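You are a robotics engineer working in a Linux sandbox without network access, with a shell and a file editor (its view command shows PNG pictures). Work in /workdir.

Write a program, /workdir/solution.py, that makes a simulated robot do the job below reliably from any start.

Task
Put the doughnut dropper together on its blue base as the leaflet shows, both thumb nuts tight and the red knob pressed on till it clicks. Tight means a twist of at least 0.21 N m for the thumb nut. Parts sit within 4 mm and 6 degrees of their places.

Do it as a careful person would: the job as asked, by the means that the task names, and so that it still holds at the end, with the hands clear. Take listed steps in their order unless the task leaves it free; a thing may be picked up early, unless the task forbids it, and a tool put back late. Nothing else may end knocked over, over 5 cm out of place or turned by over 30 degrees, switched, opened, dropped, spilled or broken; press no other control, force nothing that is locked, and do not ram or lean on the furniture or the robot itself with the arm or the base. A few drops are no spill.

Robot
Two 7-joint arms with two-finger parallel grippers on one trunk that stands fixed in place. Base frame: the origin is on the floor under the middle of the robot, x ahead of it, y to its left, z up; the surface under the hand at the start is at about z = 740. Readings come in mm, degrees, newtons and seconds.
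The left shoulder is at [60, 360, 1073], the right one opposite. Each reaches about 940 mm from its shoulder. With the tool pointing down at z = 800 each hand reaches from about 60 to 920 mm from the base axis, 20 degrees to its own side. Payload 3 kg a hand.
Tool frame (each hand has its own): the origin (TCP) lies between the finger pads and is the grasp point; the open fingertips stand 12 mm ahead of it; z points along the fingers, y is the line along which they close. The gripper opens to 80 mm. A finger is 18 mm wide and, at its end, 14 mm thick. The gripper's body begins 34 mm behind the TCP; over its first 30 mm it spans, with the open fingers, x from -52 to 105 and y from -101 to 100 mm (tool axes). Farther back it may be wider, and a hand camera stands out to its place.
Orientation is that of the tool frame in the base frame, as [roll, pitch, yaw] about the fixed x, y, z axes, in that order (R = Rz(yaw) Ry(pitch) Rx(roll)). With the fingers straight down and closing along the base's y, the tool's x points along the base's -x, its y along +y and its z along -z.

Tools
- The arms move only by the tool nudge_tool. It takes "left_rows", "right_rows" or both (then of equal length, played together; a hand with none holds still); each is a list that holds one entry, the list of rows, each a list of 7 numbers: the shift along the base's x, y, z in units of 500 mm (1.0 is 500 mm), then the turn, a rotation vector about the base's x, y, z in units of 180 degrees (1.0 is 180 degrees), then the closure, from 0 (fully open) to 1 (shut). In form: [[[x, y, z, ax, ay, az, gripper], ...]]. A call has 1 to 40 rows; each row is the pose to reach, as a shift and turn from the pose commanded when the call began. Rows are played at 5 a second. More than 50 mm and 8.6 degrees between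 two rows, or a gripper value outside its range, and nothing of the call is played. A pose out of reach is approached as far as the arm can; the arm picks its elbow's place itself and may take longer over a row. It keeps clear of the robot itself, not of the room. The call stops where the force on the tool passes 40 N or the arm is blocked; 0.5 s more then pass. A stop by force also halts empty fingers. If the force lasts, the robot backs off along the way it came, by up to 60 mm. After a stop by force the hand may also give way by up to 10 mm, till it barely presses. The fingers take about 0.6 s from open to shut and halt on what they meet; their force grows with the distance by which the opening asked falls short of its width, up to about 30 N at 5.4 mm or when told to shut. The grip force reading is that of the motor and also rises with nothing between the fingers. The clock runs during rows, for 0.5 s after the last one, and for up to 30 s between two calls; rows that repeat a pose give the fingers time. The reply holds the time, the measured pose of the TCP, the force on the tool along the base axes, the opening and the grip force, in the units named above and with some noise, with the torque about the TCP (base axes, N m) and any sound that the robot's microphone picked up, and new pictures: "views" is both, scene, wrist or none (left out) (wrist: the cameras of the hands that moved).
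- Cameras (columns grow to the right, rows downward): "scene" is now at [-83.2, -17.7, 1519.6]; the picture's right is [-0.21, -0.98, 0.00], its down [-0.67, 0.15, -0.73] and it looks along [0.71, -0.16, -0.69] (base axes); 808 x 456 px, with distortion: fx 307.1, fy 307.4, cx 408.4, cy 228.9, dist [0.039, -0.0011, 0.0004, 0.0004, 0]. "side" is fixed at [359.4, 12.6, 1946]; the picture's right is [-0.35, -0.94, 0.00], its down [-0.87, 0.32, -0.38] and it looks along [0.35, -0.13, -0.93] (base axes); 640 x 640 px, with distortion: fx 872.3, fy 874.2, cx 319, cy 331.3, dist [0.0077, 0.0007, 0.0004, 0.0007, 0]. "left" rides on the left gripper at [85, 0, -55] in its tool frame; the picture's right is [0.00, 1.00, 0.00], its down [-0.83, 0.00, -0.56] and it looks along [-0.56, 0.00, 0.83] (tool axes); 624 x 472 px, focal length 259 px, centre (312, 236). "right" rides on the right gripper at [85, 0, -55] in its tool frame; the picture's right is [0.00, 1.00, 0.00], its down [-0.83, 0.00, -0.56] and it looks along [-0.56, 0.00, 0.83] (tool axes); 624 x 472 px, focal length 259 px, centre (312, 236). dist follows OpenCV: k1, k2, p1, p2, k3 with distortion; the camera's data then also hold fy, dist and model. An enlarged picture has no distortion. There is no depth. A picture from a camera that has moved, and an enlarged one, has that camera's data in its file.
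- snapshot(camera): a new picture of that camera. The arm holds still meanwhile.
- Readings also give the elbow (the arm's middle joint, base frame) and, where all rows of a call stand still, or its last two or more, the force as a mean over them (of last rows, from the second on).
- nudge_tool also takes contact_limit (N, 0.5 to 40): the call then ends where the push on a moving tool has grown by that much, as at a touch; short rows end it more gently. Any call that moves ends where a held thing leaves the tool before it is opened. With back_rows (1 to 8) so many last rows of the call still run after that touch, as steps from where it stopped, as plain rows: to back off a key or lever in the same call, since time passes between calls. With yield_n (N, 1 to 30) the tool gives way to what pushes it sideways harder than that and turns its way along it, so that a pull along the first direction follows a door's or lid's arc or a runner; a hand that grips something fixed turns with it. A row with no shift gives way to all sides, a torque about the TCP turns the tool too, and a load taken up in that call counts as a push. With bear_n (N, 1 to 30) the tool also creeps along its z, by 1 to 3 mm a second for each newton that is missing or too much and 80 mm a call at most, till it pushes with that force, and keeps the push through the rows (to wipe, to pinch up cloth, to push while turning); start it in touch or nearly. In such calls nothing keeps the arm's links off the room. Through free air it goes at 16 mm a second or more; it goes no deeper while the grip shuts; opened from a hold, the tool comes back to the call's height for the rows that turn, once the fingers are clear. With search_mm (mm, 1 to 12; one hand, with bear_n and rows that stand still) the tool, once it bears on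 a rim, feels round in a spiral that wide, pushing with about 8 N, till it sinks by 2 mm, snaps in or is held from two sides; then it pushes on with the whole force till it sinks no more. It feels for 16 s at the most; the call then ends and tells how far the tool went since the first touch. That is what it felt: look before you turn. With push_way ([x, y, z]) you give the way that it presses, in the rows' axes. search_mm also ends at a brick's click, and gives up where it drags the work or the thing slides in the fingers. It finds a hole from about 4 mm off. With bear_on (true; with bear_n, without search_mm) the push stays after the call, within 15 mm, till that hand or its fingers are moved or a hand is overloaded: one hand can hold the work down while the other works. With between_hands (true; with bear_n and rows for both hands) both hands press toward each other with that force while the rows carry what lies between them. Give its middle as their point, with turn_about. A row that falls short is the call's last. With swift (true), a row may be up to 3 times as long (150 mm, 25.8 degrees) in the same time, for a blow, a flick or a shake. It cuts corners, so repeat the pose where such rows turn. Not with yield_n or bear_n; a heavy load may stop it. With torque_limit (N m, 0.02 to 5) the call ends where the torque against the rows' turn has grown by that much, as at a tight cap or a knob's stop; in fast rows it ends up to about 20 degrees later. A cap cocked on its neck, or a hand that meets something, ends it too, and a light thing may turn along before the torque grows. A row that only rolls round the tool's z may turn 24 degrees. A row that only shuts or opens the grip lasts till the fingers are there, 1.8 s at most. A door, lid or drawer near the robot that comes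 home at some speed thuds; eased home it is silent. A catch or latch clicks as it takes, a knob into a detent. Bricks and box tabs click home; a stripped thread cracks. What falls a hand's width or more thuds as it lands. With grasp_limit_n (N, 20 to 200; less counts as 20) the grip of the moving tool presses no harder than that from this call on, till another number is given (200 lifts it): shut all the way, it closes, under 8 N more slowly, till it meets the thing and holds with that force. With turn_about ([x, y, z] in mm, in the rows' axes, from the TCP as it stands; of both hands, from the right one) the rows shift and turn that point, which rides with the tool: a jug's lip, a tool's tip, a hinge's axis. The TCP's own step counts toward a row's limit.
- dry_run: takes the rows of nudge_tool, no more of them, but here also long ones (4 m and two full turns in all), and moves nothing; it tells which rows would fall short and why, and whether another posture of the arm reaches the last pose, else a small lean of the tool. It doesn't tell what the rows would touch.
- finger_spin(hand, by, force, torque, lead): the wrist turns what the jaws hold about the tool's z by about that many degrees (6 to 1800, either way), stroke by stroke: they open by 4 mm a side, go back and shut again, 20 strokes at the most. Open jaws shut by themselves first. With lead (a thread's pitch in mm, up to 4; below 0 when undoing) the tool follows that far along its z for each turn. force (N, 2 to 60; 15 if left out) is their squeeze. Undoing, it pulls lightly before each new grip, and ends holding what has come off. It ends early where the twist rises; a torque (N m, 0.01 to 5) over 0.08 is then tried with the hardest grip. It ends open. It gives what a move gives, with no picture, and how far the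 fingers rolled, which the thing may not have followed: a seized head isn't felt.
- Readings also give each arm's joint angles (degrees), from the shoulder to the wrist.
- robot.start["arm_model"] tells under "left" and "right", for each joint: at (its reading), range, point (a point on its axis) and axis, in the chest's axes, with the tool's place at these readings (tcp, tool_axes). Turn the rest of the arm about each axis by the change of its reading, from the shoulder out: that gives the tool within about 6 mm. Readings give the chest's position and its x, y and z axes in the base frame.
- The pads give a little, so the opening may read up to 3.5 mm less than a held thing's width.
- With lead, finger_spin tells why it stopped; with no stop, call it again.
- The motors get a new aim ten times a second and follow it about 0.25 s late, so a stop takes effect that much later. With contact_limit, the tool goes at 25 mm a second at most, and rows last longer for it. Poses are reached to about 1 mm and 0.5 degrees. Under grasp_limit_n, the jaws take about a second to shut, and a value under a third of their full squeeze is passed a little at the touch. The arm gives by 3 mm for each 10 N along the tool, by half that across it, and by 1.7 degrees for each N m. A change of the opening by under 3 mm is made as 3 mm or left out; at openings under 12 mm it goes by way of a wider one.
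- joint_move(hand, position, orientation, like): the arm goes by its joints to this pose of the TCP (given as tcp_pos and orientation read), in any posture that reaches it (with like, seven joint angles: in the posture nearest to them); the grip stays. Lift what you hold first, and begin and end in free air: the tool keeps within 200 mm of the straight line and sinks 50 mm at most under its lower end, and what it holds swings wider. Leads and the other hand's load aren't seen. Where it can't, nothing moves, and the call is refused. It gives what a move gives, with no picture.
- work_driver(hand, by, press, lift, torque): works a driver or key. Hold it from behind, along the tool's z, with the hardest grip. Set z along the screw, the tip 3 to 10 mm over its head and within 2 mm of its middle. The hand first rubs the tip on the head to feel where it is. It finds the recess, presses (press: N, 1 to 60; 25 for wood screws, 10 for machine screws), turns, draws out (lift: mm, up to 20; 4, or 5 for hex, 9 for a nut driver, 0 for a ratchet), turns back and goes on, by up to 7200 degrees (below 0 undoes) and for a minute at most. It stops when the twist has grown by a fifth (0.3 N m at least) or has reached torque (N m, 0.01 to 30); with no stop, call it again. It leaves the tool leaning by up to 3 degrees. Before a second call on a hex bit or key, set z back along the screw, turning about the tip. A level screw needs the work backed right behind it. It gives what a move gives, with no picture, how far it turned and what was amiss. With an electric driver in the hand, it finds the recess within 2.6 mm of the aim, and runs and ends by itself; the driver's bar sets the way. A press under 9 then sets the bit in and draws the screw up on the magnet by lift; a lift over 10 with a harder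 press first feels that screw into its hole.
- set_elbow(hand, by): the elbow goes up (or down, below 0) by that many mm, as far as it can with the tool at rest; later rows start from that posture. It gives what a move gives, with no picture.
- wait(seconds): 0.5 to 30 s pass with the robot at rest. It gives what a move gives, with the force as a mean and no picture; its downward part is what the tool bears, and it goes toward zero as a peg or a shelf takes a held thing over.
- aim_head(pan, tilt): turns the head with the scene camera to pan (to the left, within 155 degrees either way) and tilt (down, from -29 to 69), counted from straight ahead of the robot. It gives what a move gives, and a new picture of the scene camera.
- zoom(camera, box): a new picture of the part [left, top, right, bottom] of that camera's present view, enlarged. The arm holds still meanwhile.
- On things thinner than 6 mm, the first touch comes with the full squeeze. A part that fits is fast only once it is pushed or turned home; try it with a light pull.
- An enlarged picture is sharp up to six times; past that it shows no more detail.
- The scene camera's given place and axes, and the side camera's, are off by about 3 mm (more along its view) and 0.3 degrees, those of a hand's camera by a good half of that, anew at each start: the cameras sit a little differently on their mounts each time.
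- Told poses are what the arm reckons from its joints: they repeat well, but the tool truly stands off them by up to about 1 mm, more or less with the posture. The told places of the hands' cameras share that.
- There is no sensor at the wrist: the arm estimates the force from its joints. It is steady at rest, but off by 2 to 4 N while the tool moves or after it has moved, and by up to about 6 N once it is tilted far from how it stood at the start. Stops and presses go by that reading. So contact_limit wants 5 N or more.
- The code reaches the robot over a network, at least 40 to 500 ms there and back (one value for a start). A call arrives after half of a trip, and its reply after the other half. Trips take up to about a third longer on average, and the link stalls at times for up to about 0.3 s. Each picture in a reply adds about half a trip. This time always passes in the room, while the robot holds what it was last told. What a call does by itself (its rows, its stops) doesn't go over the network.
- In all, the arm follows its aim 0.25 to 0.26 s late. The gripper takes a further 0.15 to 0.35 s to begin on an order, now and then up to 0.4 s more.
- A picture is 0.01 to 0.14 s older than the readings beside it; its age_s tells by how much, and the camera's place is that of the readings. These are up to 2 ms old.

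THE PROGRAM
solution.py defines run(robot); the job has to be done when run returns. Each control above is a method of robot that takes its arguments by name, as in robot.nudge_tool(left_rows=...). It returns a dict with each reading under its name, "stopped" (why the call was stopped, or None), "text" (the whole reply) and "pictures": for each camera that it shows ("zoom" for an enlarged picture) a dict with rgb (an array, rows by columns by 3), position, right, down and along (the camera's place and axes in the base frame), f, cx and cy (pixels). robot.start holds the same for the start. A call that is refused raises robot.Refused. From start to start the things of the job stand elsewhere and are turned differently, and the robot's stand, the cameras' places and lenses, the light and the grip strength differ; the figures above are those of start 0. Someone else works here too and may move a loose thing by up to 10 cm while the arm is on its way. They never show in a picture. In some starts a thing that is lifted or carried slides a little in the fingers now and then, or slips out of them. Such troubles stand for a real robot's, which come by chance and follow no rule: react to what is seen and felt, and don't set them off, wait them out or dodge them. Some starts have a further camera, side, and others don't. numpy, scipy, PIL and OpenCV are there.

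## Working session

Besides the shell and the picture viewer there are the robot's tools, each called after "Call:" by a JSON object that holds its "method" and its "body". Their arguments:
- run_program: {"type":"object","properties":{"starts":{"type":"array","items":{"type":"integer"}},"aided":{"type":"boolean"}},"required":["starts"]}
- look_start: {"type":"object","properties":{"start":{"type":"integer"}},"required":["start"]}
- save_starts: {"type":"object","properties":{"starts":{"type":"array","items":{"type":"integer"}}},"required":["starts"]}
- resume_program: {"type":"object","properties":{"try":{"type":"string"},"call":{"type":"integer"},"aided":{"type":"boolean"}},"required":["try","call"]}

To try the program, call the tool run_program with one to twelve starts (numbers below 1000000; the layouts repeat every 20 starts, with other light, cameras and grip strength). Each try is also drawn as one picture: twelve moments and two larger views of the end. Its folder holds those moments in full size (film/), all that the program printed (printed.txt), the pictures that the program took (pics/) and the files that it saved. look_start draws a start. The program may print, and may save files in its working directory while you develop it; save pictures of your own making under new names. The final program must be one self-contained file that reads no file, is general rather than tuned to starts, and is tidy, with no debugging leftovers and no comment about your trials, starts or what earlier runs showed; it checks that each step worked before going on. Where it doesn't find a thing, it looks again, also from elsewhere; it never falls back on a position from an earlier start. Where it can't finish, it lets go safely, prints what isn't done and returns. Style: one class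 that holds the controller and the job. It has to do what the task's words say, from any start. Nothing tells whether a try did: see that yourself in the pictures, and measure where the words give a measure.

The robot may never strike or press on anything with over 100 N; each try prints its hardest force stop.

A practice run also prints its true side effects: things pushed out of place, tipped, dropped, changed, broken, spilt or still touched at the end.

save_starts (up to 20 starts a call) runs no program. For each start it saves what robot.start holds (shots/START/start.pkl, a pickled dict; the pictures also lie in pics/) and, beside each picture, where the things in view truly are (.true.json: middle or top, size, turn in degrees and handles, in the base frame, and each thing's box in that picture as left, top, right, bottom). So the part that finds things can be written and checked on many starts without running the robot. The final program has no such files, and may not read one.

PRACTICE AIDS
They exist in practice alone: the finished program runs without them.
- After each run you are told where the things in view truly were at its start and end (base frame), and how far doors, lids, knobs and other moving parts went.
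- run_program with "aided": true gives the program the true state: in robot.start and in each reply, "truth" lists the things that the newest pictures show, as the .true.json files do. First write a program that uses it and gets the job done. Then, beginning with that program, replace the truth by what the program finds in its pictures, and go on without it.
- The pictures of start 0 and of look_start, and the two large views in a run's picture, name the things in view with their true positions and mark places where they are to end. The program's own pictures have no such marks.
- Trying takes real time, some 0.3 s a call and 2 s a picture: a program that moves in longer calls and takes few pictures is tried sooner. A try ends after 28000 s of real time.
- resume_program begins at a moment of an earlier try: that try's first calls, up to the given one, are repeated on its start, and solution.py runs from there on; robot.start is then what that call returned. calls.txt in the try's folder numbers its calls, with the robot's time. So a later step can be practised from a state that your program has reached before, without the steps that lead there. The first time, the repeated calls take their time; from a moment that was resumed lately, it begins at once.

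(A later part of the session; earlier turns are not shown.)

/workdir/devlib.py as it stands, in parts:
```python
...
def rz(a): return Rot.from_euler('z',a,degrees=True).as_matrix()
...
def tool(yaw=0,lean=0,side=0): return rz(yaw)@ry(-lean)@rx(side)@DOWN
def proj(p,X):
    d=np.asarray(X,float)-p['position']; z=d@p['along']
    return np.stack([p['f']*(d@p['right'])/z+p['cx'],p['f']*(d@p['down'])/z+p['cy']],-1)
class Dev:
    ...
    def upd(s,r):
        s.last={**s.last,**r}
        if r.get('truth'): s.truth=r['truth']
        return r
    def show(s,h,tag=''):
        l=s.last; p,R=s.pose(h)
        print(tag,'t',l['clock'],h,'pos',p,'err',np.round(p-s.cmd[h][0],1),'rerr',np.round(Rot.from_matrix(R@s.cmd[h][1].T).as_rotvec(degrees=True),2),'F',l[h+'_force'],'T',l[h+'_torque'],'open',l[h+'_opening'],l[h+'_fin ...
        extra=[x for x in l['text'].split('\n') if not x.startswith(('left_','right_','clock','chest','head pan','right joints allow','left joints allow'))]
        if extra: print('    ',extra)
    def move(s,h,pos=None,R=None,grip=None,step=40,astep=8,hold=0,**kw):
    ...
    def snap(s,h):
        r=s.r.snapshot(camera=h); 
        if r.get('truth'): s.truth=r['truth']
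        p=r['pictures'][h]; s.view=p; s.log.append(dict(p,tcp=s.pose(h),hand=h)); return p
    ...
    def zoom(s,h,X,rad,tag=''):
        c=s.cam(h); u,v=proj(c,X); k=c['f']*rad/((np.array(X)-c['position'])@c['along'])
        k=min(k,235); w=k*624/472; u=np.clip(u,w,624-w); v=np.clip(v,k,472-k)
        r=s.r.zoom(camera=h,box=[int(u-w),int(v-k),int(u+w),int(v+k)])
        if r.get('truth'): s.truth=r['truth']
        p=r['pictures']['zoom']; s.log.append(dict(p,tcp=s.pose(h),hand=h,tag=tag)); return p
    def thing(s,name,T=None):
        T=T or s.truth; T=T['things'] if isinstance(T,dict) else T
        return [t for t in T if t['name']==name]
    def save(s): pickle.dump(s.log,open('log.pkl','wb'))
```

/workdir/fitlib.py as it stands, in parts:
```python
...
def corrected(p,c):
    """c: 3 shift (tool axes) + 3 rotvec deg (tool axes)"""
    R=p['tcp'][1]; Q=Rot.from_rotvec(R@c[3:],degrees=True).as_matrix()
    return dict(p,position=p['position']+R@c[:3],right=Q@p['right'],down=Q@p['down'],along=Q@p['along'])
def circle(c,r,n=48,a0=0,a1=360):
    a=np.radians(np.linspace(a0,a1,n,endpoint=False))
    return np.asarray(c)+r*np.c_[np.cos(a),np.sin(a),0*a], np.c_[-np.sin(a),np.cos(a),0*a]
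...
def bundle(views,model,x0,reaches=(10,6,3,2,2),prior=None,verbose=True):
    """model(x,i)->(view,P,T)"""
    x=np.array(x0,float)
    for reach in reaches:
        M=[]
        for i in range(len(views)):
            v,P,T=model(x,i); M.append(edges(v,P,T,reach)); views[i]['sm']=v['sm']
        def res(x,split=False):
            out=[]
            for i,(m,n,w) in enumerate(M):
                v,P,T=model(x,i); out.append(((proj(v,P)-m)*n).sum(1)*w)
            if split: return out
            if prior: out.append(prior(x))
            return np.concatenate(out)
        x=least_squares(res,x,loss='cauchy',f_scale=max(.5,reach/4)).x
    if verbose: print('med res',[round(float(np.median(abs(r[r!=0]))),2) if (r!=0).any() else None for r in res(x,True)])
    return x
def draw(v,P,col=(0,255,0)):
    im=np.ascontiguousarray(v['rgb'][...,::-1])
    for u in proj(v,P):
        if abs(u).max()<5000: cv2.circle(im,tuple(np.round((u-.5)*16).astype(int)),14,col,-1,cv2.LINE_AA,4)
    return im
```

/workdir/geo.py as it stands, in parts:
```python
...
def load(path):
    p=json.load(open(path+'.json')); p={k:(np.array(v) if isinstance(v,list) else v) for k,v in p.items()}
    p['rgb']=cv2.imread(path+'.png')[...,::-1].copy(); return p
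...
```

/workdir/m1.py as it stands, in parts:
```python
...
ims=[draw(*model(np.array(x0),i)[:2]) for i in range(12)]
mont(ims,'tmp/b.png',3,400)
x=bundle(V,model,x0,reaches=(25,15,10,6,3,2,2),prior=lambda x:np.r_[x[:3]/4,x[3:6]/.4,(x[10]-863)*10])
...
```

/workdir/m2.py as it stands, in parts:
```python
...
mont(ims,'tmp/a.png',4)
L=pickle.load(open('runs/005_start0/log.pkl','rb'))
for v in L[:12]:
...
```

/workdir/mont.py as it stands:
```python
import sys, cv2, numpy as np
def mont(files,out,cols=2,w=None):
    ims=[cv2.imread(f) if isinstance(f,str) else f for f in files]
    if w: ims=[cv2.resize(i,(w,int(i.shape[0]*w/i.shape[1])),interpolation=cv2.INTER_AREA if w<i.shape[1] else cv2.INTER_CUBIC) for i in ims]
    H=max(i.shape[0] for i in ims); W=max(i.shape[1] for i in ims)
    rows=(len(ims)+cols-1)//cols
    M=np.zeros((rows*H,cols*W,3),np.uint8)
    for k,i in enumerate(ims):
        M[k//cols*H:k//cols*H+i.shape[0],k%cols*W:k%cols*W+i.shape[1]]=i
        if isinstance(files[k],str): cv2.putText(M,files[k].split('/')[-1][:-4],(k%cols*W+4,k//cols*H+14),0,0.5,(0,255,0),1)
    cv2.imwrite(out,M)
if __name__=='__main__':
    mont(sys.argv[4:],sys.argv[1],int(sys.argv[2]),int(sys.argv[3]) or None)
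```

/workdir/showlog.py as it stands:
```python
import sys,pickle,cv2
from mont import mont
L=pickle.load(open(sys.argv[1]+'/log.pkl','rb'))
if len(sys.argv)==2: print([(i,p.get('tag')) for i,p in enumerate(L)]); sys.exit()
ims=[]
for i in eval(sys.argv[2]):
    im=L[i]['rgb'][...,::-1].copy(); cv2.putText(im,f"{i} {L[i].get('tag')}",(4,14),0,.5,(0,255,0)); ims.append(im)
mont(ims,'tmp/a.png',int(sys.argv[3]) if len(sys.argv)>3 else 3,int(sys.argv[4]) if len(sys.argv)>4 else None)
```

View /workdir/tmp/a.png

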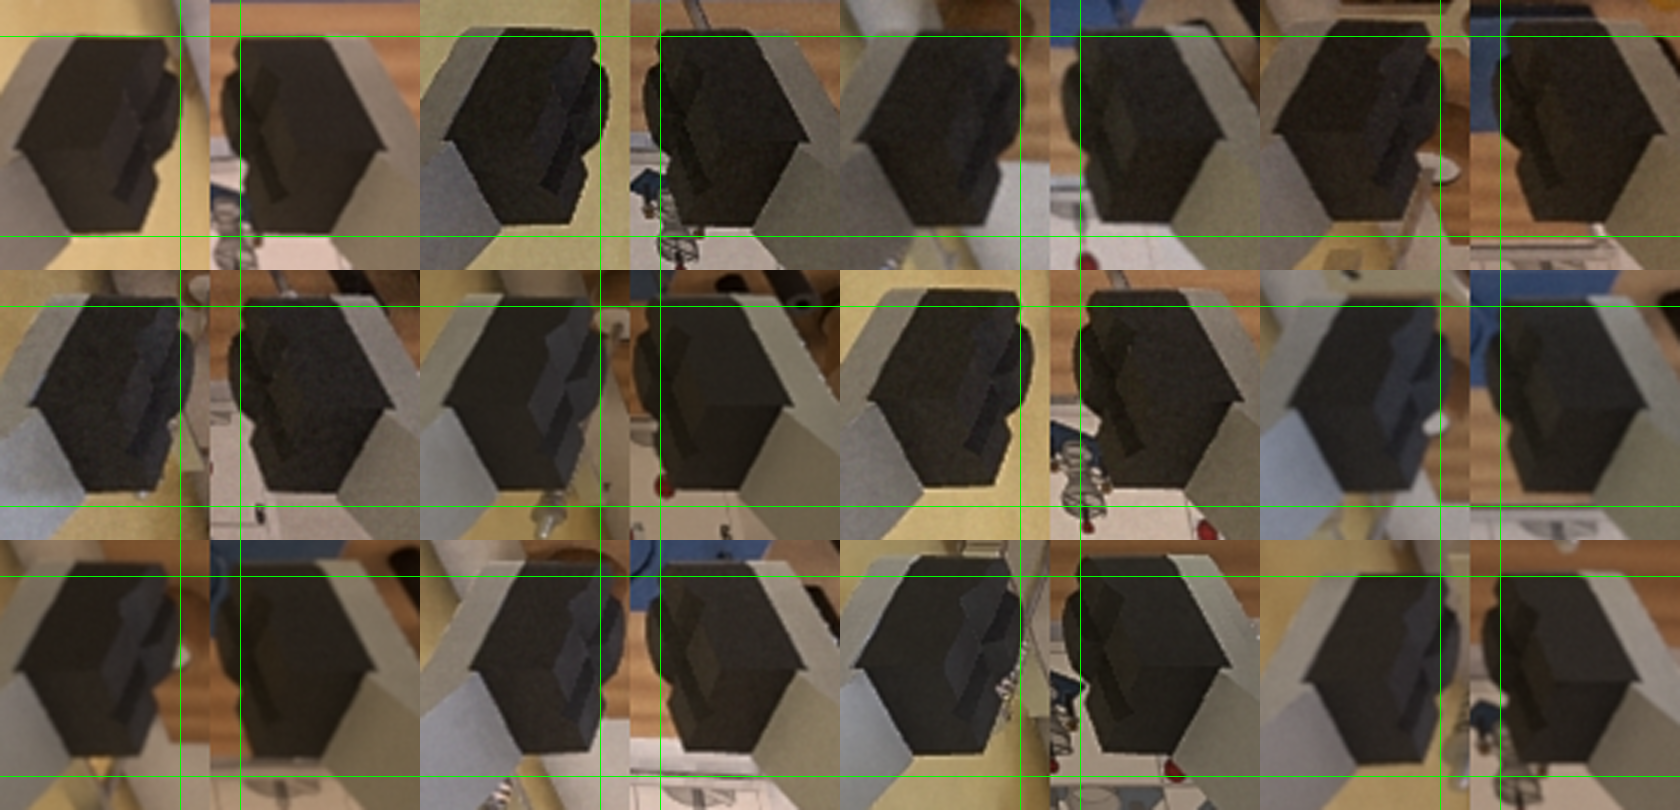

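```bash
cd /workdir
cat > m3.py <<'E'
from fitlib import *
from mont import mont
np.set_printoptions(precision=2,suppress=True,linewidth=150)
A=np.radians(34.2); MOUNT=np.array([[0,1,0],[-np.cos(A),0,-np.sin(A)],[-np.sin(A),0,np.cos(A)]])
def camtool(v):
    R=np.array([v['right'],v['down'],v['along']]).T@MOUNT
    return v['position']-R@[85,0,-55],R
def variant(v,mode):
    v=dict(v)
    p,R=camtool(v)
    if mode=='cam': v['tcp']=(p,R)
    if mode in('tcp','mix'):
        if mode=='tcp': R=v['tcp'][1]
        p=v['tcp'][0]; v['tcp']=(p,R); v['position']=p+R@[85,0,-55]; v['right'],v['down'],v['along']=MOUNT@R.T
    return v
if __name__=='__main__':
  out={}
  for st,b in ((0,[746,-130,1]),(5,[776,-120,0]),(14,[746,-122,-1])):
    L=pickle.load(open(f'runs/006_start{st}/log.pkl','rb'))
    print(np.array([camtool(v)[0]-v['tcp'][0] for v in L[4:22:2]]).T)
    print(np.array([Rot.from_matrix(camtool(v)[1]@v['tcp'][1].T).as_rotvec(degrees=True) for v in L[4:22:2]]).T)
    for mode in ('cam','tcp'):
        V=[variant(v,mode) for v in L if v['tag']=='post']
        def model(x,i):
            v=corrected(V[i],x[:6]); bx,by,yaw,half,zt,rt=x[6:]
            P,T=circle([0,half*(1 if i%2==0 else -1),zt],rt,32)
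            Q=rz(yaw); return v,P@Q.T+[bx,by,0],T@Q.T
        x=bundle(V,model,[0]*6+b+[80.5,863,3],reaches=(30,25,15,10,6,3,3),prior=lambda x:np.r_[x[:3]/4,x[3:6]/.4])
        print(st,mode,x); out[st,mode]=x
  pickle.dump(out,open('tmp/cal.pkl','wb'))
E
python3 m3.py;  python3 showlog.py runs/006_start5 "[2,3,23,24]" 2
```

```text
[[ 0.68  0.8   0.86  0.74  0.68  0.58  0.81  0.8   0.69]
 [ 0.62  0.64  0.79  0.34  0.77  0.7   0.56  0.58  0.11]
 [-0.13 -0.2  -0.05 -0.36 -0.37 -0.21 -0.12 -0.11 -0.38]]
[[-0.01  0.   -0.02 -0.03  0.01  0.03  0.   -0.04 -0.03]
 [ 0.02 -0.    0.04  0.03  0.06 -0.02 -0.05 -0.02  0.05]
 [ 0.02  0.02  0.01  0.02 -0.01 -0.03 -0.01  0.   -0.06]]
med res [1.12, 0.53, 0.18, 0.22, 0.19, 0.23, 0.82, 0.43, 1.13, 0.25, 0.91, 1.06, 0.55, 0.18, 0.47, 0.46, 1.32, 1.16]
0 cam [   0.21    1.17    1.66    0.09    0.13    0.04  746.76 -129.17    0.62   80.08  862.04    3.01]
med res [0.43, 0.44, 0.14, 0.27, 0.19, 0.43, 2.48, 1.41, 0.54, 1.2, 0.58, 1.87, 0.15, 0.36, 0.55, 0.46, 1.46, 1.61]
0 tcp [   0.23    1.23    1.99    0.07    0.14    0.05  745.96 -129.68    0.6    80.05  861.84    3.02]
[[ 0.37  0.55  0.53  0.41  0.71  0.58  0.68  0.57  0.29]
 [ 0.35  0.85  0.72  0.15  0.57  0.48  0.59  0.58  1.02]
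 [ 0.12 -0.13 -0.24  0.09 -0.43  0.   -0.44 -0.1   0.48]]
[[ 0.09  0.11  0.08  0.11  0.09  0.07  0.12  0.1   0.04]
 [-0.08 -0.05 -0.04 -0.09  0.04 -0.01 -0.06 -0.06 -0.07]
 [-0.03  0.06 -0.04  0.    0.    0.04 -0.04  0.01 -0.05]]
med res [2.05, 1.17, 0.25, 0.26, 0.79, 0.32, 0.85, 1.53, 0.63, 0.62, 0.5, 0.23, 0.22, 1.93, 0.14, 0.08, 1.15, 0.75]
5 cam [   0.75    1.49   -0.7     0.1     0.13   -0.01  777.2  -119.27   -0.3    80.08  863.33    3.01]
med res [1.39, 0.82, 0.3, 2.1, 0.57, 1.88, 0.17, 0.21, 0.38, 0.42, 1.13, 0.99, 0.52, 0.59, 0.15, 0.18, 0.22, 0.38]
5 tcp [   0.67    0.82   -1.28   -0.06    0.1    -0.14  776.5  -119.95   -0.2    79.85  864.41    3.  ]
[[ 0.62  0.91  0.61  0.86  0.59  0.93  1.04  0.66  0.47]
 [ 0.04 -0.28  0.08 -0.04 -0.39 -0.06 -0.16  0.01 -0.49]
 [-0.12  0.18  0.08 -0.05 -0.12  0.03  0.34 -0.17  0.11]]
[[ 0.03  0.03  0.02  0.06  0.01 -0.02 -0.03 -0.04  0.  ]
 [-0.12 -0.12 -0.12 -0.07 -0.1  -0.12 -0.08 -0.12 -0.17]
 [ 0.04  0.03  0.11  0.07  0.1   0.11  0.09  0.09  0.03]]
med res [0.98, 0.35, 0.77, 0.9, 0.38, 0.55, 1.58, 1.29, 1.37, 0.29, 0.28, 0.25, 0.21, 0.21, 0.08, 1.17, 1.81, 2.03]
14 cam [  -0.21    0.46   -0.18   -0.08    0.06    0.17  746.71 -121.41   -1.2    79.95  864.16    3.01]
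med res [0.88, 1.83, 0.24, 0.33, 0.34, 0.6, 0.48, 1.43, 0.36, 0.2, 1.77, 1.59, 1.7, 1.58, 0.59, 0.54, 0.67, 0.87]
14 tcp [   0.4     0.42    0.34   -0.12   -0.07    0.14  745.85 -121.19   -1.25   80.2   863.24    3.03]
```

View /workdir/tmp/a.png

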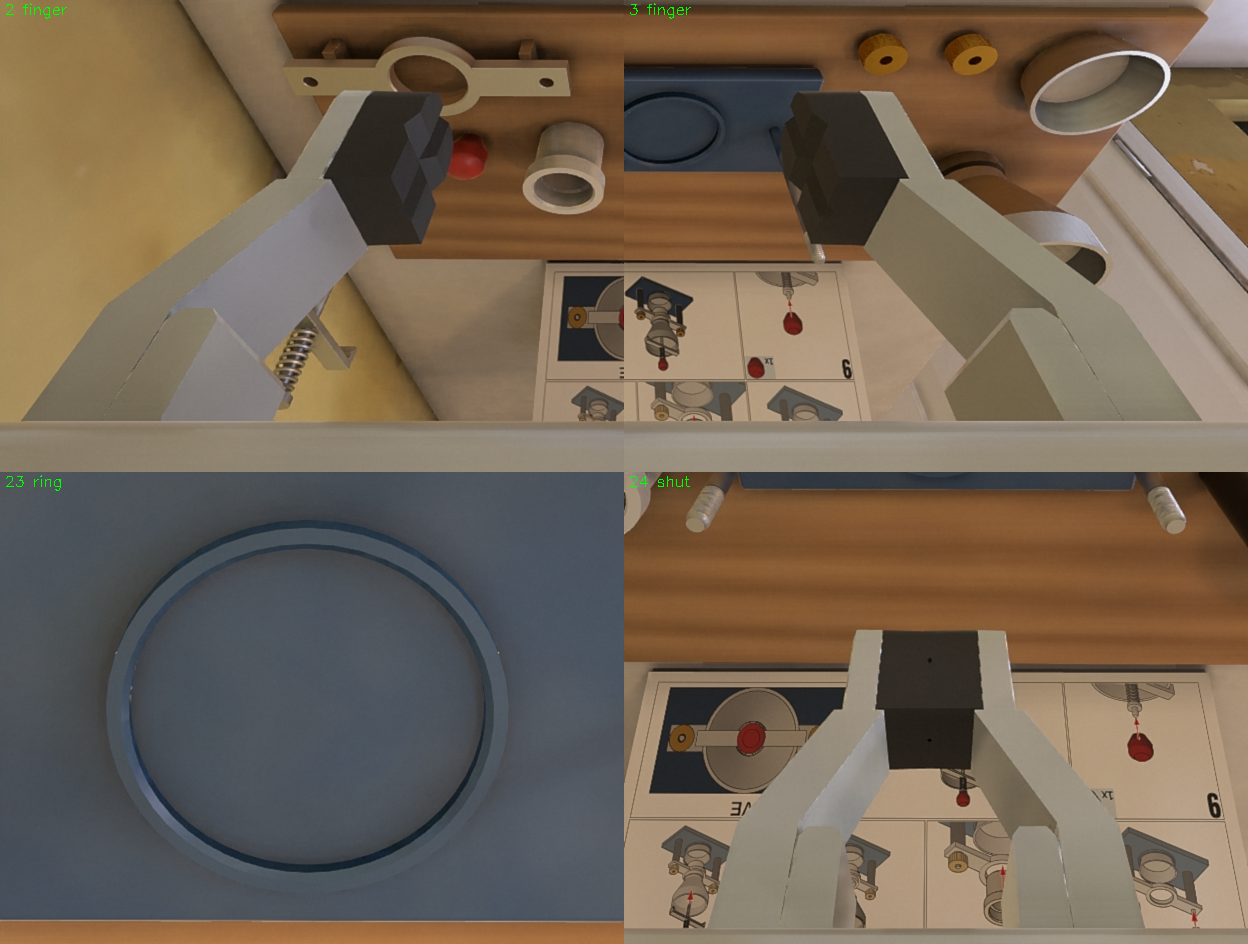

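```bash
cd /workdir; cat > m4.py <<'E'
from m3 import *
def pad(q):
    zt,ys,ys2,zb,zf,yb=q; out=[]
    for s in (1,-1):
        out+=[seg([9,s*41,zt],[9,s*46,zt],6),seg([9,s*ys,zt-1.5],[9,s*ys2,zb+1.5],12),seg([6,s*yb,zb],[-8,s*yb,zb],10),seg([-9,s*41,zf],[-9,s*46,zf],6)]
    return cat(*out)
def toolview(v):
    v=dict(v); v['position']=np.array([85.,0,-55]); v['right'],v['down'],v['along']=MOUNT; v['tcp']=(np.zeros(3),np.eye(3)); return v
if __name__=='__main__':
    cal=pickle.load(open('tmp/cal.pkl','rb'))
    L=pickle.load(open('runs/006_start5/log.pkl','rb'))
    v=corrected(toolview(L[3]),cal[5,'cam'][:6])
    def bp(u,x):
        d=v['along']+(u[0]-v['cx'])/v['f']*v['right']+(u[1]-v['cy'])/v['f']*v['down']; return v['position']+d*(x-v['position'][0])/d[0]
    for u,x in (((239,92),9),((173,92),9),((283,178),9),((242,245),-9),((188,244),-9),((270,92),9),((321,179),9),((497,303),10.5)): print(u,bp(u,x))
    V=[];C=[]
    for st in (0,5,14):
        L=pickle.load(open(f'runs/006_start{st}/log.pkl','rb'))
        for k in (2,3): V.append(corrected(toolview(L[k]),cal[st,'cam'][:6]))
    q=bundle(V,lambda x,i:(V[i],*pad(x)),[11,47.5,47.5,-7,-7,47],reaches=(10,6,4,3)); print(q)
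    mont([draw(v,pad(q)[0]) for v in V[:4]],'tmp/a.png',2)
    pr=lambda x:np.r_[x[:3]/1.5,x[3:6]/.15]*.3
    for st in (0,5,14):
        L=pickle.load(open(f'runs/006_start{st}/log.pkl','rb'))
        W=[toolview(L[k]) for k in (2,3)]
        c=bundle(W,lambda x,i:(corrected(W[i],x),*pad(q)),np.zeros(6),reaches=(14,10,6,4,3),prior=pr); print(st,c,cal[st,'cam'][:6])
    cs=[]
    for i in range(20):
        s=pickle.load(open(f'shots/{i}/start.pkl','rb'))
        for h in ('right','left'):
            W=[toolview(s['pictures'][h])]
            cs.append(bundle(W,lambda x,i:(corrected(W[i],x),*pad(q)),np.zeros(6),reaches=(7,5,3,2),prior=pr,verbose=False))
    cs=np.array(cs); print(cs[[0,10,28]]); print(cs[::2].mean(0),cs[1::2].mean(0),cs.std(0),abs(cs).max(0))
E
python3 m4.py
```

```text
(239, 92) [ 9.   49.38  9.31]
(173, 92) [ 9.   38.92  9.29]
(283, 178) [ 9.   49.34 -5.68]
(242, 245) [-9.   48.84 -5.4 ]
(188, 244) [-9.   40.51 -5.26]
(270, 92) [ 9.   54.3   9.32]
(321, 179) [ 9.   54.51 -5.82]
(497, 303) [ 10.5   65.49 -22.33]
med res [0.24, 0.42, 1.34, 0.99, 0.24, 1.07]
[ 9.38 49.3  49.35 -0.18 -6.32 53.61]
med res [0.37, 0.3]
0 [ 6.32  0.41 11.08 -0.03 -6.48 -0.25] [0.21 1.17 1.66 0.09 0.13 0.04]
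med res [0.09, 0.16]
5 [ 1.27 -0.15 -0.03 -0.34 -0.28 -0.52] [ 0.75  1.49 -0.7   0.1   0.13 -0.01]
med res [0.45, 0.34]
14 [ -1.15 -13.31   0.67  -3.05  -0.11  -5.63] [-0.21  0.46 -0.18 -0.08  0.06  0.17]
[[ 0.49  0.74  1.78 -0.06 -0.03 -0.1 ]
 [ 2.14 -0.01  0.92 -0.3  -0.92 -0.47]
 [-6.39 -0.7  -8.69  0.13  5.93 -0.61]]
[-0.1  -0.12  0.71  0.05 -0.22 -0.09] [ 1.47 -0.03  4.09 -0.08 -2.19  0.14] [3.5  1.79 5.16 0.51 3.37 0.67] [11.01  7.36 19.67  2.22 12.21  2.87]
```

```bash
cd /workdir; python3 - <<'E'
s=open('fitlib.py').read()
s=s.replace("""        x=least_squares(res,x,loss='cauchy',f_scale=max(.5,reach/4)).x
""","""        nm=sum(len(m[0]) for m in M); c=max(.5,reach/4)
        for it in range(5):
            r=res(x); J=np.array([(res(x+1e-3*e)-r)/1e-3 for e in np.eye(len(x))]).T
            w=np.ones(len(r)); w[:nm]=1/(1+(r[:nm]/c)**2)/c**2/4
            x=x-np.linalg.solve(J.T@(J*w[:,None])+1e-6*np.eye(len(x)),J.T@(w*r))
""")
open('fitlib.py','w').write(s)
s=open('m4.py').read()
s=s.replace("[11,47.5,47.5,-7,-7,47],reaches=(10,6,4,3)","[9.3,49.35,49.35,-5.6,-5.3,49],reaches=(8,6,4,3)").replace("x[3:6]/.15]*.3","x[3:6]/.12]").replace("s*46","s*48").replace("s*41","s*42")
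open('m4.py','w').write(s)
E
python3 m4.py | tail -n +9; python3 m3.py | grep -E "^[0-9]+ (cam|tcp)"
```

```text
med res [0.29, 0.47, 1.48, 1.03, 0.19, 1.17]
[ 9.38 49.3  49.35 -0.01 -5.16 53.78]
med res [0.38, 0.17]
0 [ 0.29  0.87  1.71  0.01  0.03 -0.05] [0.21 1.17 1.66 0.09 0.13 0.04]
med res [0.19, 0.2]
5 [ 0.95  1.13 -0.33 -0.01  0.01 -0.03] [ 0.75  1.49 -0.7   0.1   0.13 -0.01]
med res [0.28, 0.23]
14 [-0.03  0.3   0.98 -0.08  0.01  0.  ] [-0.21  0.46 -0.18 -0.08  0.06  0.17]
[[ 0.42  0.95  1.65 -0.01  0.01 -0.01]
 [ 1.16  1.15 -0.44 -0.03 -0.   -0.01]
 [ 0.19  0.33  0.86 -0.08  0.    0.02]]
[-0.23 -0.01  0.39 -0.   -0.   -0.  ] [-0.5  -0.21  0.69  0.01  0.    0.  ] [1.37 0.96 1.47 0.06 0.01 0.04] [3.39 2.38 3.87 0.19 0.03 0.09]
0 cam [   0.21    1.17    1.64    0.09    0.13    0.04  746.76 -129.17    0.62   80.08  862.07    3.01]
0 tcp [   0.23    1.23    1.99    0.07    0.14    0.05  745.96 -129.69    0.6    80.05  861.85    3.02]
5 cam [   0.75    1.49   -0.7     0.1     0.13   -0.01  777.2  -119.27   -0.3    80.08  863.33    3.01]
5 tcp [   0.67    0.81   -1.3    -0.06    0.1    -0.14  776.5  -119.95   -0.19   79.85  864.41    3.  ]
14 cam [  -0.2     0.42   -0.12   -0.09    0.05    0.15  746.71 -121.4    -1.19   79.96  864.11    3.01]
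14 tcp [   0.34    0.45    0.39   -0.11   -0.05    0.14  745.82 -121.19   -1.24   80.21  863.13    3.02]
```

```bash
cd /workdir
cat > m5.py <<'E'
from m4 import *
q=[9.38,49.3,49.35,-5.6,-5.16,49.2]
pr=lambda x:np.r_[x[:3]/1.5,x[3:6]/.12]
L6=pickle.load(open('runs/006_start0/log.pkl','rb')); cal={}
for h,ks in (('left',(0,1)),('right',(2,3))):
    W=[toolview(L6[k]) for k in ks]
    cal[h]=bundle(W,lambda x,i:(corrected(W[i],x),*pad(q)),np.zeros(6),reaches=(14,10,6,4,3),prior=pr,verbose=False)
cal['right']=np.array([0.21,1.17,1.64,0.09,0.13,0.04])
L4=[corrected(variant(v,'cam'),cal[v['hand']]) for v in pickle.load(open('runs/004_start0/log.pkl','rb'))]
L5=[corrected(variant(v,'cam'),cal[v['hand']]) for v in pickle.load(open('runs/005_start0/log.pkl','rb'))]
ims=[]
def rings(name,V,c,rs,reaches=(14,10,6,3,2)):
    zs=sorted({z for r,z in rs})
    def model(x,i): return (V[i],*cat(*[circle([x[0],x[1],x[2+len(rs)+zs.index(z)]],x[2+k],48) for k,(r,z) in enumerate(rs)]))
    x0=np.array(list(c)+[r for r,z in rs]+zs,float)
    x=bundle(V,model,x0,reaches=reaches,prior=lambda x:(x-x0)/3,verbose=False); print(name,x[:2],'r',x[2:2+len(rs)],'z',x[2+len(rs):]-751)
    ims.append(draw(*model(x,0)[:2])); return x
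if __name__=='__main__':
    rings('sleeve',L5[15:17],(783.5,-298.5),[(29.5,795),(23,795)])
    rings('nut',L5[25:27],(670.5,10),[(13.5,767),(4.2,767)])
    rings('pan',L4[16:18],(693,160),[(43,775),(40,775),(34,754)])
    rings('hopper',L4[18:20]+L4[21:22],(818,126),[(55,838),(51,838)],reaches=(8,6,3,2))
    rings('tube',L4[20:21],(734,25),[(11,822),(4.6,820)])
    V=L5[13:15]
    def model(x,i):
        bx,by,yaw,z,ro,ri,hw,hl,hy,hr=x
        P,T=cat(circle([0,0,z],ro,16,-60,60),circle([0,0,z],ro,16,120,240),circle([0,0,z],ri,40),circle([0,hy,z],hr,16),circle([0,-hy,z],hr,16),
            *[seg([a*hw,b*36,z],[a*hw,b*93,z]) for a in (1,-1) for b in (1,-1)],*[seg([-12,b*hl,z],[12,b*hl,z],8) for b in (1,-1)])
        Q=rz(yaw); return V[i],P@Q.T+[bx,by,0],T@Q.T
    x=bundle(V,model,[691.5,-384.5,.6,773,35,27,14,95,80,5],reaches=(5,4,3,2)); print('bridge',x); ims.append(draw(*model(x,0)[:2]))
    mont(ims,'tmp/a.png',3,520)
    # side views onto the plane through the axis
    def side(v,c,z0,z1,w,s=5):
        d=np.r_[c,0]-v['position']; d[2]=0; d/=np.linalg.norm(d); e=np.array([d[1],-d[0],0])
        Z,U=np.meshgrid(np.arange(z1,z0,-1/s),np.arange(-w,w,1/s),indexing='ij')
        uv=proj(v,np.r_[c,751]+U[...,None]*e+Z[...,None]*[0,0,1]).astype(np.float32)-.5
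        im=np.ascontiguousarray(cv2.remap(v['rgb'],uv[...,0],uv[...,1],cv2.INTER_CUBIC)[...,::-1])
        for z in range(int(z0)//10*10+10,int(z1),10):
            y=int((z1-z)*s); cv2.putText(im,str(z),(0,y+4),0,.4,(0,255,0))
            for u in range(-w//10*10,w+1,10): cv2.circle(im,(int((u+w)*s),y),1,(0,255,0),-1)
        return im
    a=side(L5[19],(810.5,-453.5),-5,185,70,4); b=side(L4[21],(818,126),-10,110,60,5); c=side(L5[22],(784.5,-378.5),-5,35,20,7); d=side(L5[23],(783.5,-298.5),-5,55,30,7)
    M=np.zeros((760,1600,3),np.uint8); M[:a.shape[0],:a.shape[1]]=a; M[:600,560:1160]=b; M[:280,1170:1450]=c; M[300:720,1170:1590]=d; cv2.imwrite('tmp/b.png',M)
E
python3 m5.py
```

```text
sleeve [ 783.93 -299.  ] r [30.2  21.94] z [41.73]
nut [670.6   10.11] r [14.17  4.33] z [15.37]
pan [692.97 160.24] r [43.01 39.82 32.91] z [ 5.48 26.27]
hopper [818.54 126.46] r [55.06 50.75] z [89.26]
tube [735.42  25.58] r [11.09  4.44] z [69.85 70.83]
med res [0.28, 0.43]
bridge [ 691.23 -384.53    0.57  773.18   35.12   25.47   13.96   94.81   79.87    4.74]
```

View /workdir/tmp/b.png

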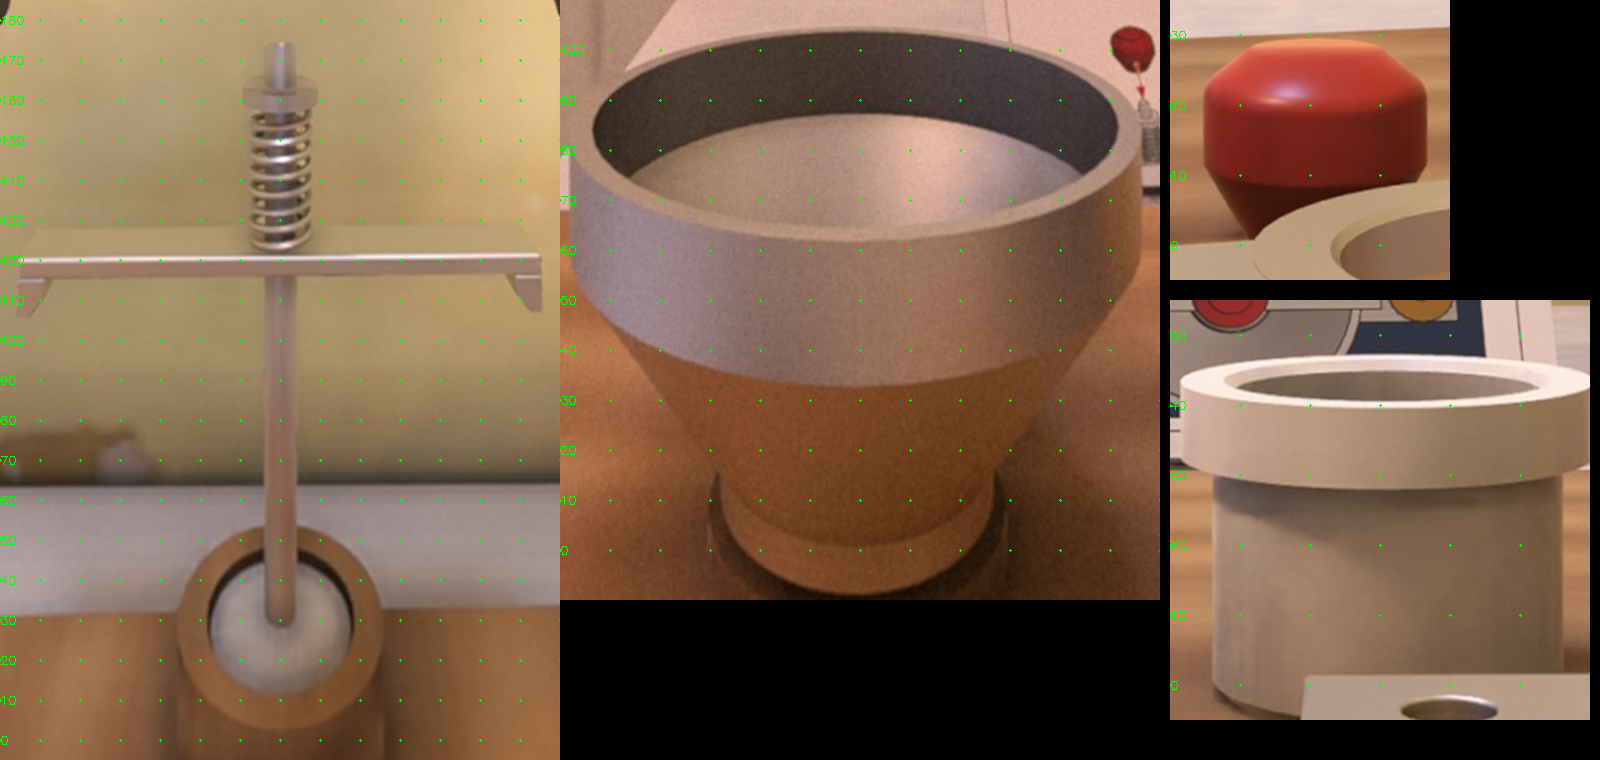

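```bash
cd /workdir
cat > solution.py <<'E'
import sys,os; sys.path.insert(0,'/workdir')
from devlib import *
import contextlib
def run(robot):
  with open('out.txt','w') as f, contextlib.redirect_stdout(f):
    d=Dev(robot); T=d.truth; h='right'
    C=lambda n,i=0: np.array(d.thing(n,T)[i]['centre'])
    b=C('dropper base'); Z=752; b[2]=Z; yb=0.6; b[:2]=[746,-129.7]
    def side(X,rad,tag,cam='scene'):
        from geo import proj as pj
        p=robot.start['pictures'][cam]; u,v=pj(p,X); k=p['f']*rad/((X-p['position'])@p['along']); w=k*p['rgb'].shape[1]/p['rgb'].shape[0]
        d.log.append(dict(robot.zoom(camera=cam,box=[int(u-w),int(v-k),int(u+w),int(v+k)])['pictures']['zoom'],tag=tag))
    def tr(n):
        robot_=robot.snapshot(camera='scene'); print('   truth',[(t['centre'],t['yaw'],t['tilt'],t['foot_top_z']) for t in robot_['truth'] if t['name']==n])
    up=np.array([0,0,1.])
    # pan
    c=C('drip pan'); c[2]=Z
    az=38; R=tool(az-90,0,0); R=Rot.from_rotvec(np.array([np.sin(np.radians(az)),-np.cos(np.radians(az)),0])*15,degrees=True).as_matrix()@R
    print(R[:,2]); e=np.array([np.cos(np.radians(az)),np.sin(np.radians(az)),0])
    g=c-e*40+up*18
    d.move(h,g+up*150,R,grip=.7); d.move(h,g+up*30); d.move(h,g,step=10,contact_limit=8); d.show(h,'pan down')
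    d.move(h,grip=1.,hold=4); d.show(h,'pan grip'); tr('drip pan')
    d.move(h,g+up*130,step=20); d.show(h,'pan up'); tr('drip pan'); d.zoom(h,c+up*145,60,'pan'); side(g+up*200,150,'hand')
    Q=rz(-az-10); R2=Q@R; g2=b+Q@(g-c)+up*12
    d.move(h,g2+up*125,R2,step=25); d.move(h,g2+up*12,step=20); d.show(h,'over'); d.zoom(h,b+up*35,60,'pan')
    d.move(h,g2-up*6,step=3,contact_limit=6); d.show(h,'pan set'); tr('drip pan')
    d.move(h,grip=.75,hold=3); d.show(h,'open'); d.move(h,g2+up*140,step=20); tr('drip pan')
    # tubes
    for k,s,lean,yaw in ((0,-1,0,45),(1,1,15,30)):
        c=C('spacer tube',k); c[2]=Z; R=tool(yaw,lean); g=c+up*64
        d.move(h,g+up*140,R,grip=.5); d.move(h,g+up*25); d.move(h,g,step=10,contact_limit=8); d.show(h,'tube down')
        d.move(h,grip=1.,hold=4); d.show(h,'tube grip'); d.move(h,g+up*130,step=20); tr('spacer tube')
        g2=b+rz(yb)@[0,80*s,0]+up*(64+12)
        d.move(h,g2+up*118,tool(0,lean),step=25); d.move(h,g2+up*104,step=10,hold=1); d.zoom(h,g2+up*65,55,'tube')
        d.move(h,g2+up*85,step=3,contact_limit=6); d.show(h,'tube in')
        d.move(h,g2-up*5,step=5,contact_limit=6); d.show(h,'tube set')
        d.move(h,grip=.5,hold=3); d.move(h,g2+up*120,step=20); tr('spacer tube')
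    # bridge
    c=C('bridge plate'); c[2]=Z+14; R=tool(-90+yb); g=c+rz(yb)@[0,47,0]+up*6
    g=c+up*7
    d.move(h,g+up*200,R,grip=0.); d.move(h,g+up*25); d.move(h,g,step=10,contact_limit=8); d.show(h,'bridge down')
    d.move(h,grip=1.,hold=4); d.show(h,'bridge grip'); d.move(h,g+up*120,step=20); tr('bridge plate')
    g2=b+up*(82+7)
    d.move(h,g2+up*50,step=25); d.move(h,g2+up*35,step=10,hold=1); d.snap(h)
    d.move(h,g2-up*5,step=3,contact_limit=6); d.show(h,'bridge set')
    d.move(h,grip=0.,hold=3); d.move(h,g2+up*100,step=20); tr('bridge plate')
    # nut
    c=C('thumb nut',1); c[2]=Z; R=tool(60); g=c+up*15
    d.move(h,g+up*170,R,grip=.45); d.move(h,g+up*25); d.move(h,g,step=10,contact_limit=8); d.show(h,'nut down')
    d.move(h,grip=1.,hold=4); d.show(h,'nut grip'); d.move(h,g+up*130,step=20); tr('thumb nut')
    g2=b+rz(yb)@[0,-80,0]+up*(111+15)
    d.move(h,g2+up*20,tool(60),step=25); d.move(h,g2+up*6,step=10,hold=1); d.zoom(h,g2-up*10,30,'nut')
    d.move(h,g2-up*20,step=2,contact_limit=6); d.show(h,'nut set'); tr('thumb nut')
    for i in range(2):
        d.upd(robot.finger_spin(hand=h,by=720,lead=1.25,torque=0.3)); d.show(h,'spin'); print(d.last[h+'_joint angles']); tr('thumb nut')
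    d.zoom(h,g2-up*10,30,'nut')
    d.save()
E
```

```text
(no output)
```

Call:
{"method": "run_program", "body": {"starts": [0], "aided": true}}

```text
start 0: the program ran to its end; ended at 111 s after 74 calls; force stops 1, the hardest at 40 N; side effects: drop base is still touched; picture: runs/007_start0/film.png
truly, at the start (base frame, mm): dropper base middle [746.0, -130.0, 807.0], turned -89.0 degrees; drip pan middle [693.0, 160.0, 764.0], turned -89.0 degrees; bridge plate middle [691.0, -385.0, 770.0], turned -89.0 degrees; forming sleeve middle [783.0, -299.0, 774.0], turned -89.0 degrees; batter hopper middle [818.0, 126.0, 795.0], turned -89.0 degrees; dropper plunger middle [810.0, -454.0, 839.0], turned 1.0 degrees; spacer tube middle [734.0, 25.0, 787.0], turned -89.0 degrees; spacer tube middle [794.0, 26.0, 787.0], turned -89.0 degrees; plunger knob middle [784.0, -379.0, 766.0], turned -179.0 degrees; thumb nut middle [669.0, 69.0, 760.0], turned -179.0 degrees; thumb nut middle [670.0, 9.0, 760.0], turned -179.0 degrees
truly, at the end (base frame, mm): dropper base middle [746.0, -130.0, 807.0], turned -89.0 degrees; drip pan middle [746.0, -129.0, 779.0], turned -138.0 degrees; bridge plate middle [747.0, -130.0, 841.0], turned -89.0 degrees; forming sleeve middle [783.0, -299.0, 774.0], turned -89.0 degrees; batter hopper middle [819.0, 126.0, 795.0], turned -89.0 degrees; dropper plunger middle [810.0, -454.0, 839.0], turned 1.0 degrees; spacer tube middle [747.0, -210.0, 802.0], turned -134.0 degrees; spacer tube middle [746.0, -50.0, 802.0], turned -120.0 degrees; plunger knob middle [784.0, -379.0, 766.0], turned -179.0 degrees; thumb nut middle [669.0, 70.0, 760.0], turned -179.0 degrees; thumb nut middle [670.0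, 10.0, 760.0], turned -179.0 degrees; doughnut dropper board middle [806.0, -129.0, 762.0], turned -89.0 degrees; leaflet middle [1105.0, -126.0, 873.0], turned -84.0 degrees
```

```bash
cd /workdir; R=$(ls -d runs/* | tail -1); sed -E 's/rerr \[[^]]*\]//; s/ elb .*//' $R/out.txt | cut -c1-330; python3 showlog.py $R "range(len(L))" 3 500
```

```text
[ 0.20395219  0.15934492 -0.96592583]
pan down t 6.4 right pos [661.2 135.  770.2] err [-0.3 -0.4  0.2]  F [0.2, -1.0, 2.0] T [-0.1, 0.07, -0.06] open 23.9 0.1 stop None
pan grip t 8.4 right pos [661.9 135.6 773.1] err [0.4 0.2 3.1]  F [-0.6, -1.1, 3.6] T [0.06, -0.21, -0.15] open 2.9 29.9 stop None
   truth [([693.0, 159.0, 765.0], -89.0, 2, [751.0, 780.0])]
pan up t 10.5 right pos [661.4 135.2 899.9] err [-0.1 -0.2 -0.1]  F [0.3, 0.0, -1.3] T [-0.16, 0.13, -0.11] open 2.8 30.4 stop None
   truth [([692.0, 159.0, 891.0], -89.0, 4, [875.0, 907.0])]
over t 15.4 right pos [ 706.4 -123.   793.9] err [-0.2 -0.2 -0.1]  F [-0.6, 0.9, 0.5] T [-0.12, -0.05, 0.0] open 2.8 29.7 stop None
pan set t 17.1 right pos [ 708.1 -122.6  788.7] err [0. 0. 0.]  F [-1.6, 0.9, 1.9] T [-0.34, -0.27, -0.02] open 2.8 30.0 stop stopped in row 5 (right hand): the force on the tool changed by as much as was asked; the commanded pose now lies on the row's line, as far along as the tool got
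     ["stopped in row 5 (right hand): the force on the tool changed by as much as was asked; the commanded pose now lies on the row's line, as far along as the tool got"]
   truth [([746.0, -129.0, 781.0], -138.0, 3, [766.0, 795.0])]
open t 19.0 right pos [ 706.4 -123.1  788.2] err [-1.7 -0.5 -0.5]  F [-0.3, 1.2, -0.7] T [-0.11, -0.13, -0.17] open 19.8 0.1 stop None
   truth [([745.0, -129.0, 779.0], -138.0, 0, [767.0, 791.0])]
tube down t 28.8 right pos [732.4  24.9 815.2] err [-1.6 -0.1 -0.8]  F [-0.2, -0.8, 1.6] T [-0.15, 0.09, 0.04] open 39.8 0.1 stop None
tube grip t 30.8 right pos [732.4  24.9 815.3] err [-1.6 -0.1 -0.7]  F [-0.2, -0.8, 1.6] T [-0.14, 0.06, 0.07] open 21.6 29.9 stop None
   truth [([734.0, 25.0, 917.0], -89.0, 1, [882.0, 952.0]), ([794.0, 26.0, 787.0], -89.0, 0, [752.0, 822.0])]
tube in t 38.7 right pos [ 745.4 -210.   912. ] err [-1.4 -0.3 -1. ]  F [-1.0, -1.0, 0.7] T [-0.16, -0.15, -0.03] open 21.6 30.3 stop None
tube set t 43.0 right pos [ 745.5 -209.7  830.1] err [0. 0. 0.]  F [0.5, 0.4, 1.0] T [-0.13, 0.09, 0.05] open 21.6 29.8 stop stopped in row 18 (right hand): the force on the tool changed by as much as was asked; the commanded pose now lies on the row's line, as far along as the tool got
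     ["stopped in row 18 (right hand): the force on the tool changed by as much as was asked; the commanded pose now lies on the row's line, as far along as the tool got"]
   truth [([747.0, -210.0, 802.0], -134.0, 0, [767.0, 837.0]), ([794.0, 26.0, 787.0], -89.0, 0, [752.0, 822.0])]
tube down t 51.8 right pos [793.7  25.9 816.8] err [-0.3 -0.1  0.8]  F [0.8, -0.8, 0.7] T [0.03, 0.05, -0.05] open 39.6 0.1 stop None
tube grip t 53.8 right pos [793.7  25.9 816.6] err [-0.3 -0.1  0.6]  F [0.7, -0.7, 0.5] T [0.0, 0.04, -0.03] open 20.5 30.2 stop None
   truth [([747.0, -210.0, 802.0], -134.0, 0, [767.0, 837.0]), ([794.0, 26.0, 917.0], -89.0, 1, [881.0, 952.0])]
tube in t 60.6 right pos [745.5 -49.7 913.2] err [0.3 0.  0.2]  F [-0.5, 1.0, 0.2] T [-0.24, -0.04, 0.03] open 20.5 29.4 stop None
tube set t 64.8 right pos [745.2 -49.5 831.7] err [0. 0. 0.]  F [0.3, 0.0, -0.3] T [-0.08, -0.06, -0.17] open 20.5 29.8 stop stopped in row 18 (right hand): the force on the tool changed by as much as was asked; the commanded pose now lies on the row's line, as far along as the tool got
     ["stopped in row 18 (right hand): the force on the tool changed by as much as was asked; the commanded pose now lies on the row's line, as far along as the tool got"]
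   truth [([747.0, -210.0, 802.0], -134.0, 0, [767.0, 837.0]), ([745.0, -50.0, 802.0], -120.0, 0, [767.0, 837.0])]
bridge down t 74.7 right pos [ 690.9 -385.2  772.7] err [-0.1 -0.2 -0.3]  F [-0.4, -1.5, 1.0] T [-0.1, -0.06, -0.18] open 79.5 0.1 stop None
bridge grip t 76.7 right pos [ 690.8 -385.3  772.6] err [-0.2 -0.3 -0.4]  F [-0.4, -1.5, 0.9] T [-0.08, -0.05, -0.15] open 69.6 30.4 stop None
   truth [([691.0, -385.0, 890.0], -89.0, 0, [886.0, 895.0])]
bridge set t 86.1 right pos [ 746.5 -130.1  843.6] err [0. 0. 0.]  F [-0.6, 0.1, 0.8] T [-0.2, -0.08, -0.06] open 69.6 30.7 stop stopped in row 14 (right hand): the force on the tool changed by as much as was asked; the commanded pose now lies on the row's line, as far along as the tool got
     ["stopped in row 14 (right hand): the force on the tool changed by as much as was asked; the commanded pose now lies on the row's line, as far along as the tool got"]
   truth [([747.0, -130.0, 841.0], -89.0, 0, [837.0, 845.0])]
nut down t 96.7 right pos [669.8   9.8 826.9] err [0. 0. 0.]  F [-1.1, -0.4, 2.9] T [-0.38, -0.1, -0.15] open 43.6 0.0 stop stopped in row 2 (right hand): the force on the tool changed by as much as was asked; the commanded pose now lies on the row's line, as far along as the tool got
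     ['stops so far: 1, the hardest at 40 N', "stopped in row 2 (right hand): the force on the tool changed by as much as was asked; the commanded pose now lies on the row's line, as far along as the tool got"]
nut grip t 98.9 right pos [669.5   9.4 827.4] err [-0.3 -0.4  0.5]  F [-1.2, -0.6, 3.2] T [-0.13, -0.24, -0.18] open 0.0 23.4 stop None
     ['stops so far: 1, the hardest at 40 N']
   truth [([669.0, 70.0, 760.0], -179.0, 0, [752.0, 768.0]), ([670.0, 10.0, 760.0], -179.0, 0, [752.0, 768.0])]
nut set t 106.5 right pos [ 746.2 -210.1  875. ] err [0. 0. 0.]  F [-0.5, -0.6, 0.5] T [-0.1, 0.09, -0.08] open 0.0 23.5 stop stopped in row 8 (right hand): the force on the tool changed by as much as was asked; the commanded pose now lies on the row's line, as far along as the tool got
     ['stops so far: 1, the hardest at 40 N', "stopped in row 8 (right hand): the force on the tool changed by as much as was asked; the commanded pose now lies on the row's line, as far along as the tool got"]
   truth [([669.0, 70.0, 760.0], -179.0, 0, [752.0, 768.0]), ([670.0, 10.0, 760.0], -179.0, 0, [752.0, 768.0])]
spin t 108.7 right pos [ 746.3 -210.1  875. ] err [0.1 0.  0. ]  F [-0.6, -0.8, 0.6] T [-0.1, 0.1, -0.08] open 0.0 23.4 stop the jaws are shut, and hold nothing
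     ['stops so far: 1, the hardest at 40 N', 'fingers rolled: 0.0', 'strokes: 0', 'stopped: the jaws are shut, and hold nothing']
[12.3, 40.0, -0.1, 89.4, 0.8, 50.8, -48.3]
   truth [([669.0, 70.0, 760.0], -179.0, 0, [752.0, 768.0]), ([670.0, 10.0, 760.0], -179.0, 0, [752.0, 768.0])]
spin t 110.9 right pos [ 746.3 -210.1  875. ] err [0.1 0.  0. ]  F [-0.5, -0.7, 0.5] T [-0.09, 0.09, -0.09] open 0.0 23.6 stop the jaws are shut, and hold nothing
     ['stops so far: 1, the hardest at 40 N', 'fingers rolled: 0.0', 'strokes: 0', 'stopped: the jaws are shut, and hold nothing']
[12.3, 40.0, -0.1, 89.4, 0.8, 50.8, -48.3]
   truth [([669.0, 70.0, 760.0], -179.0, 0, [752.0, 768.0]), ([670.0, 10.0, 760.0], -179.0, 0, [752.0, 768.0])]
```

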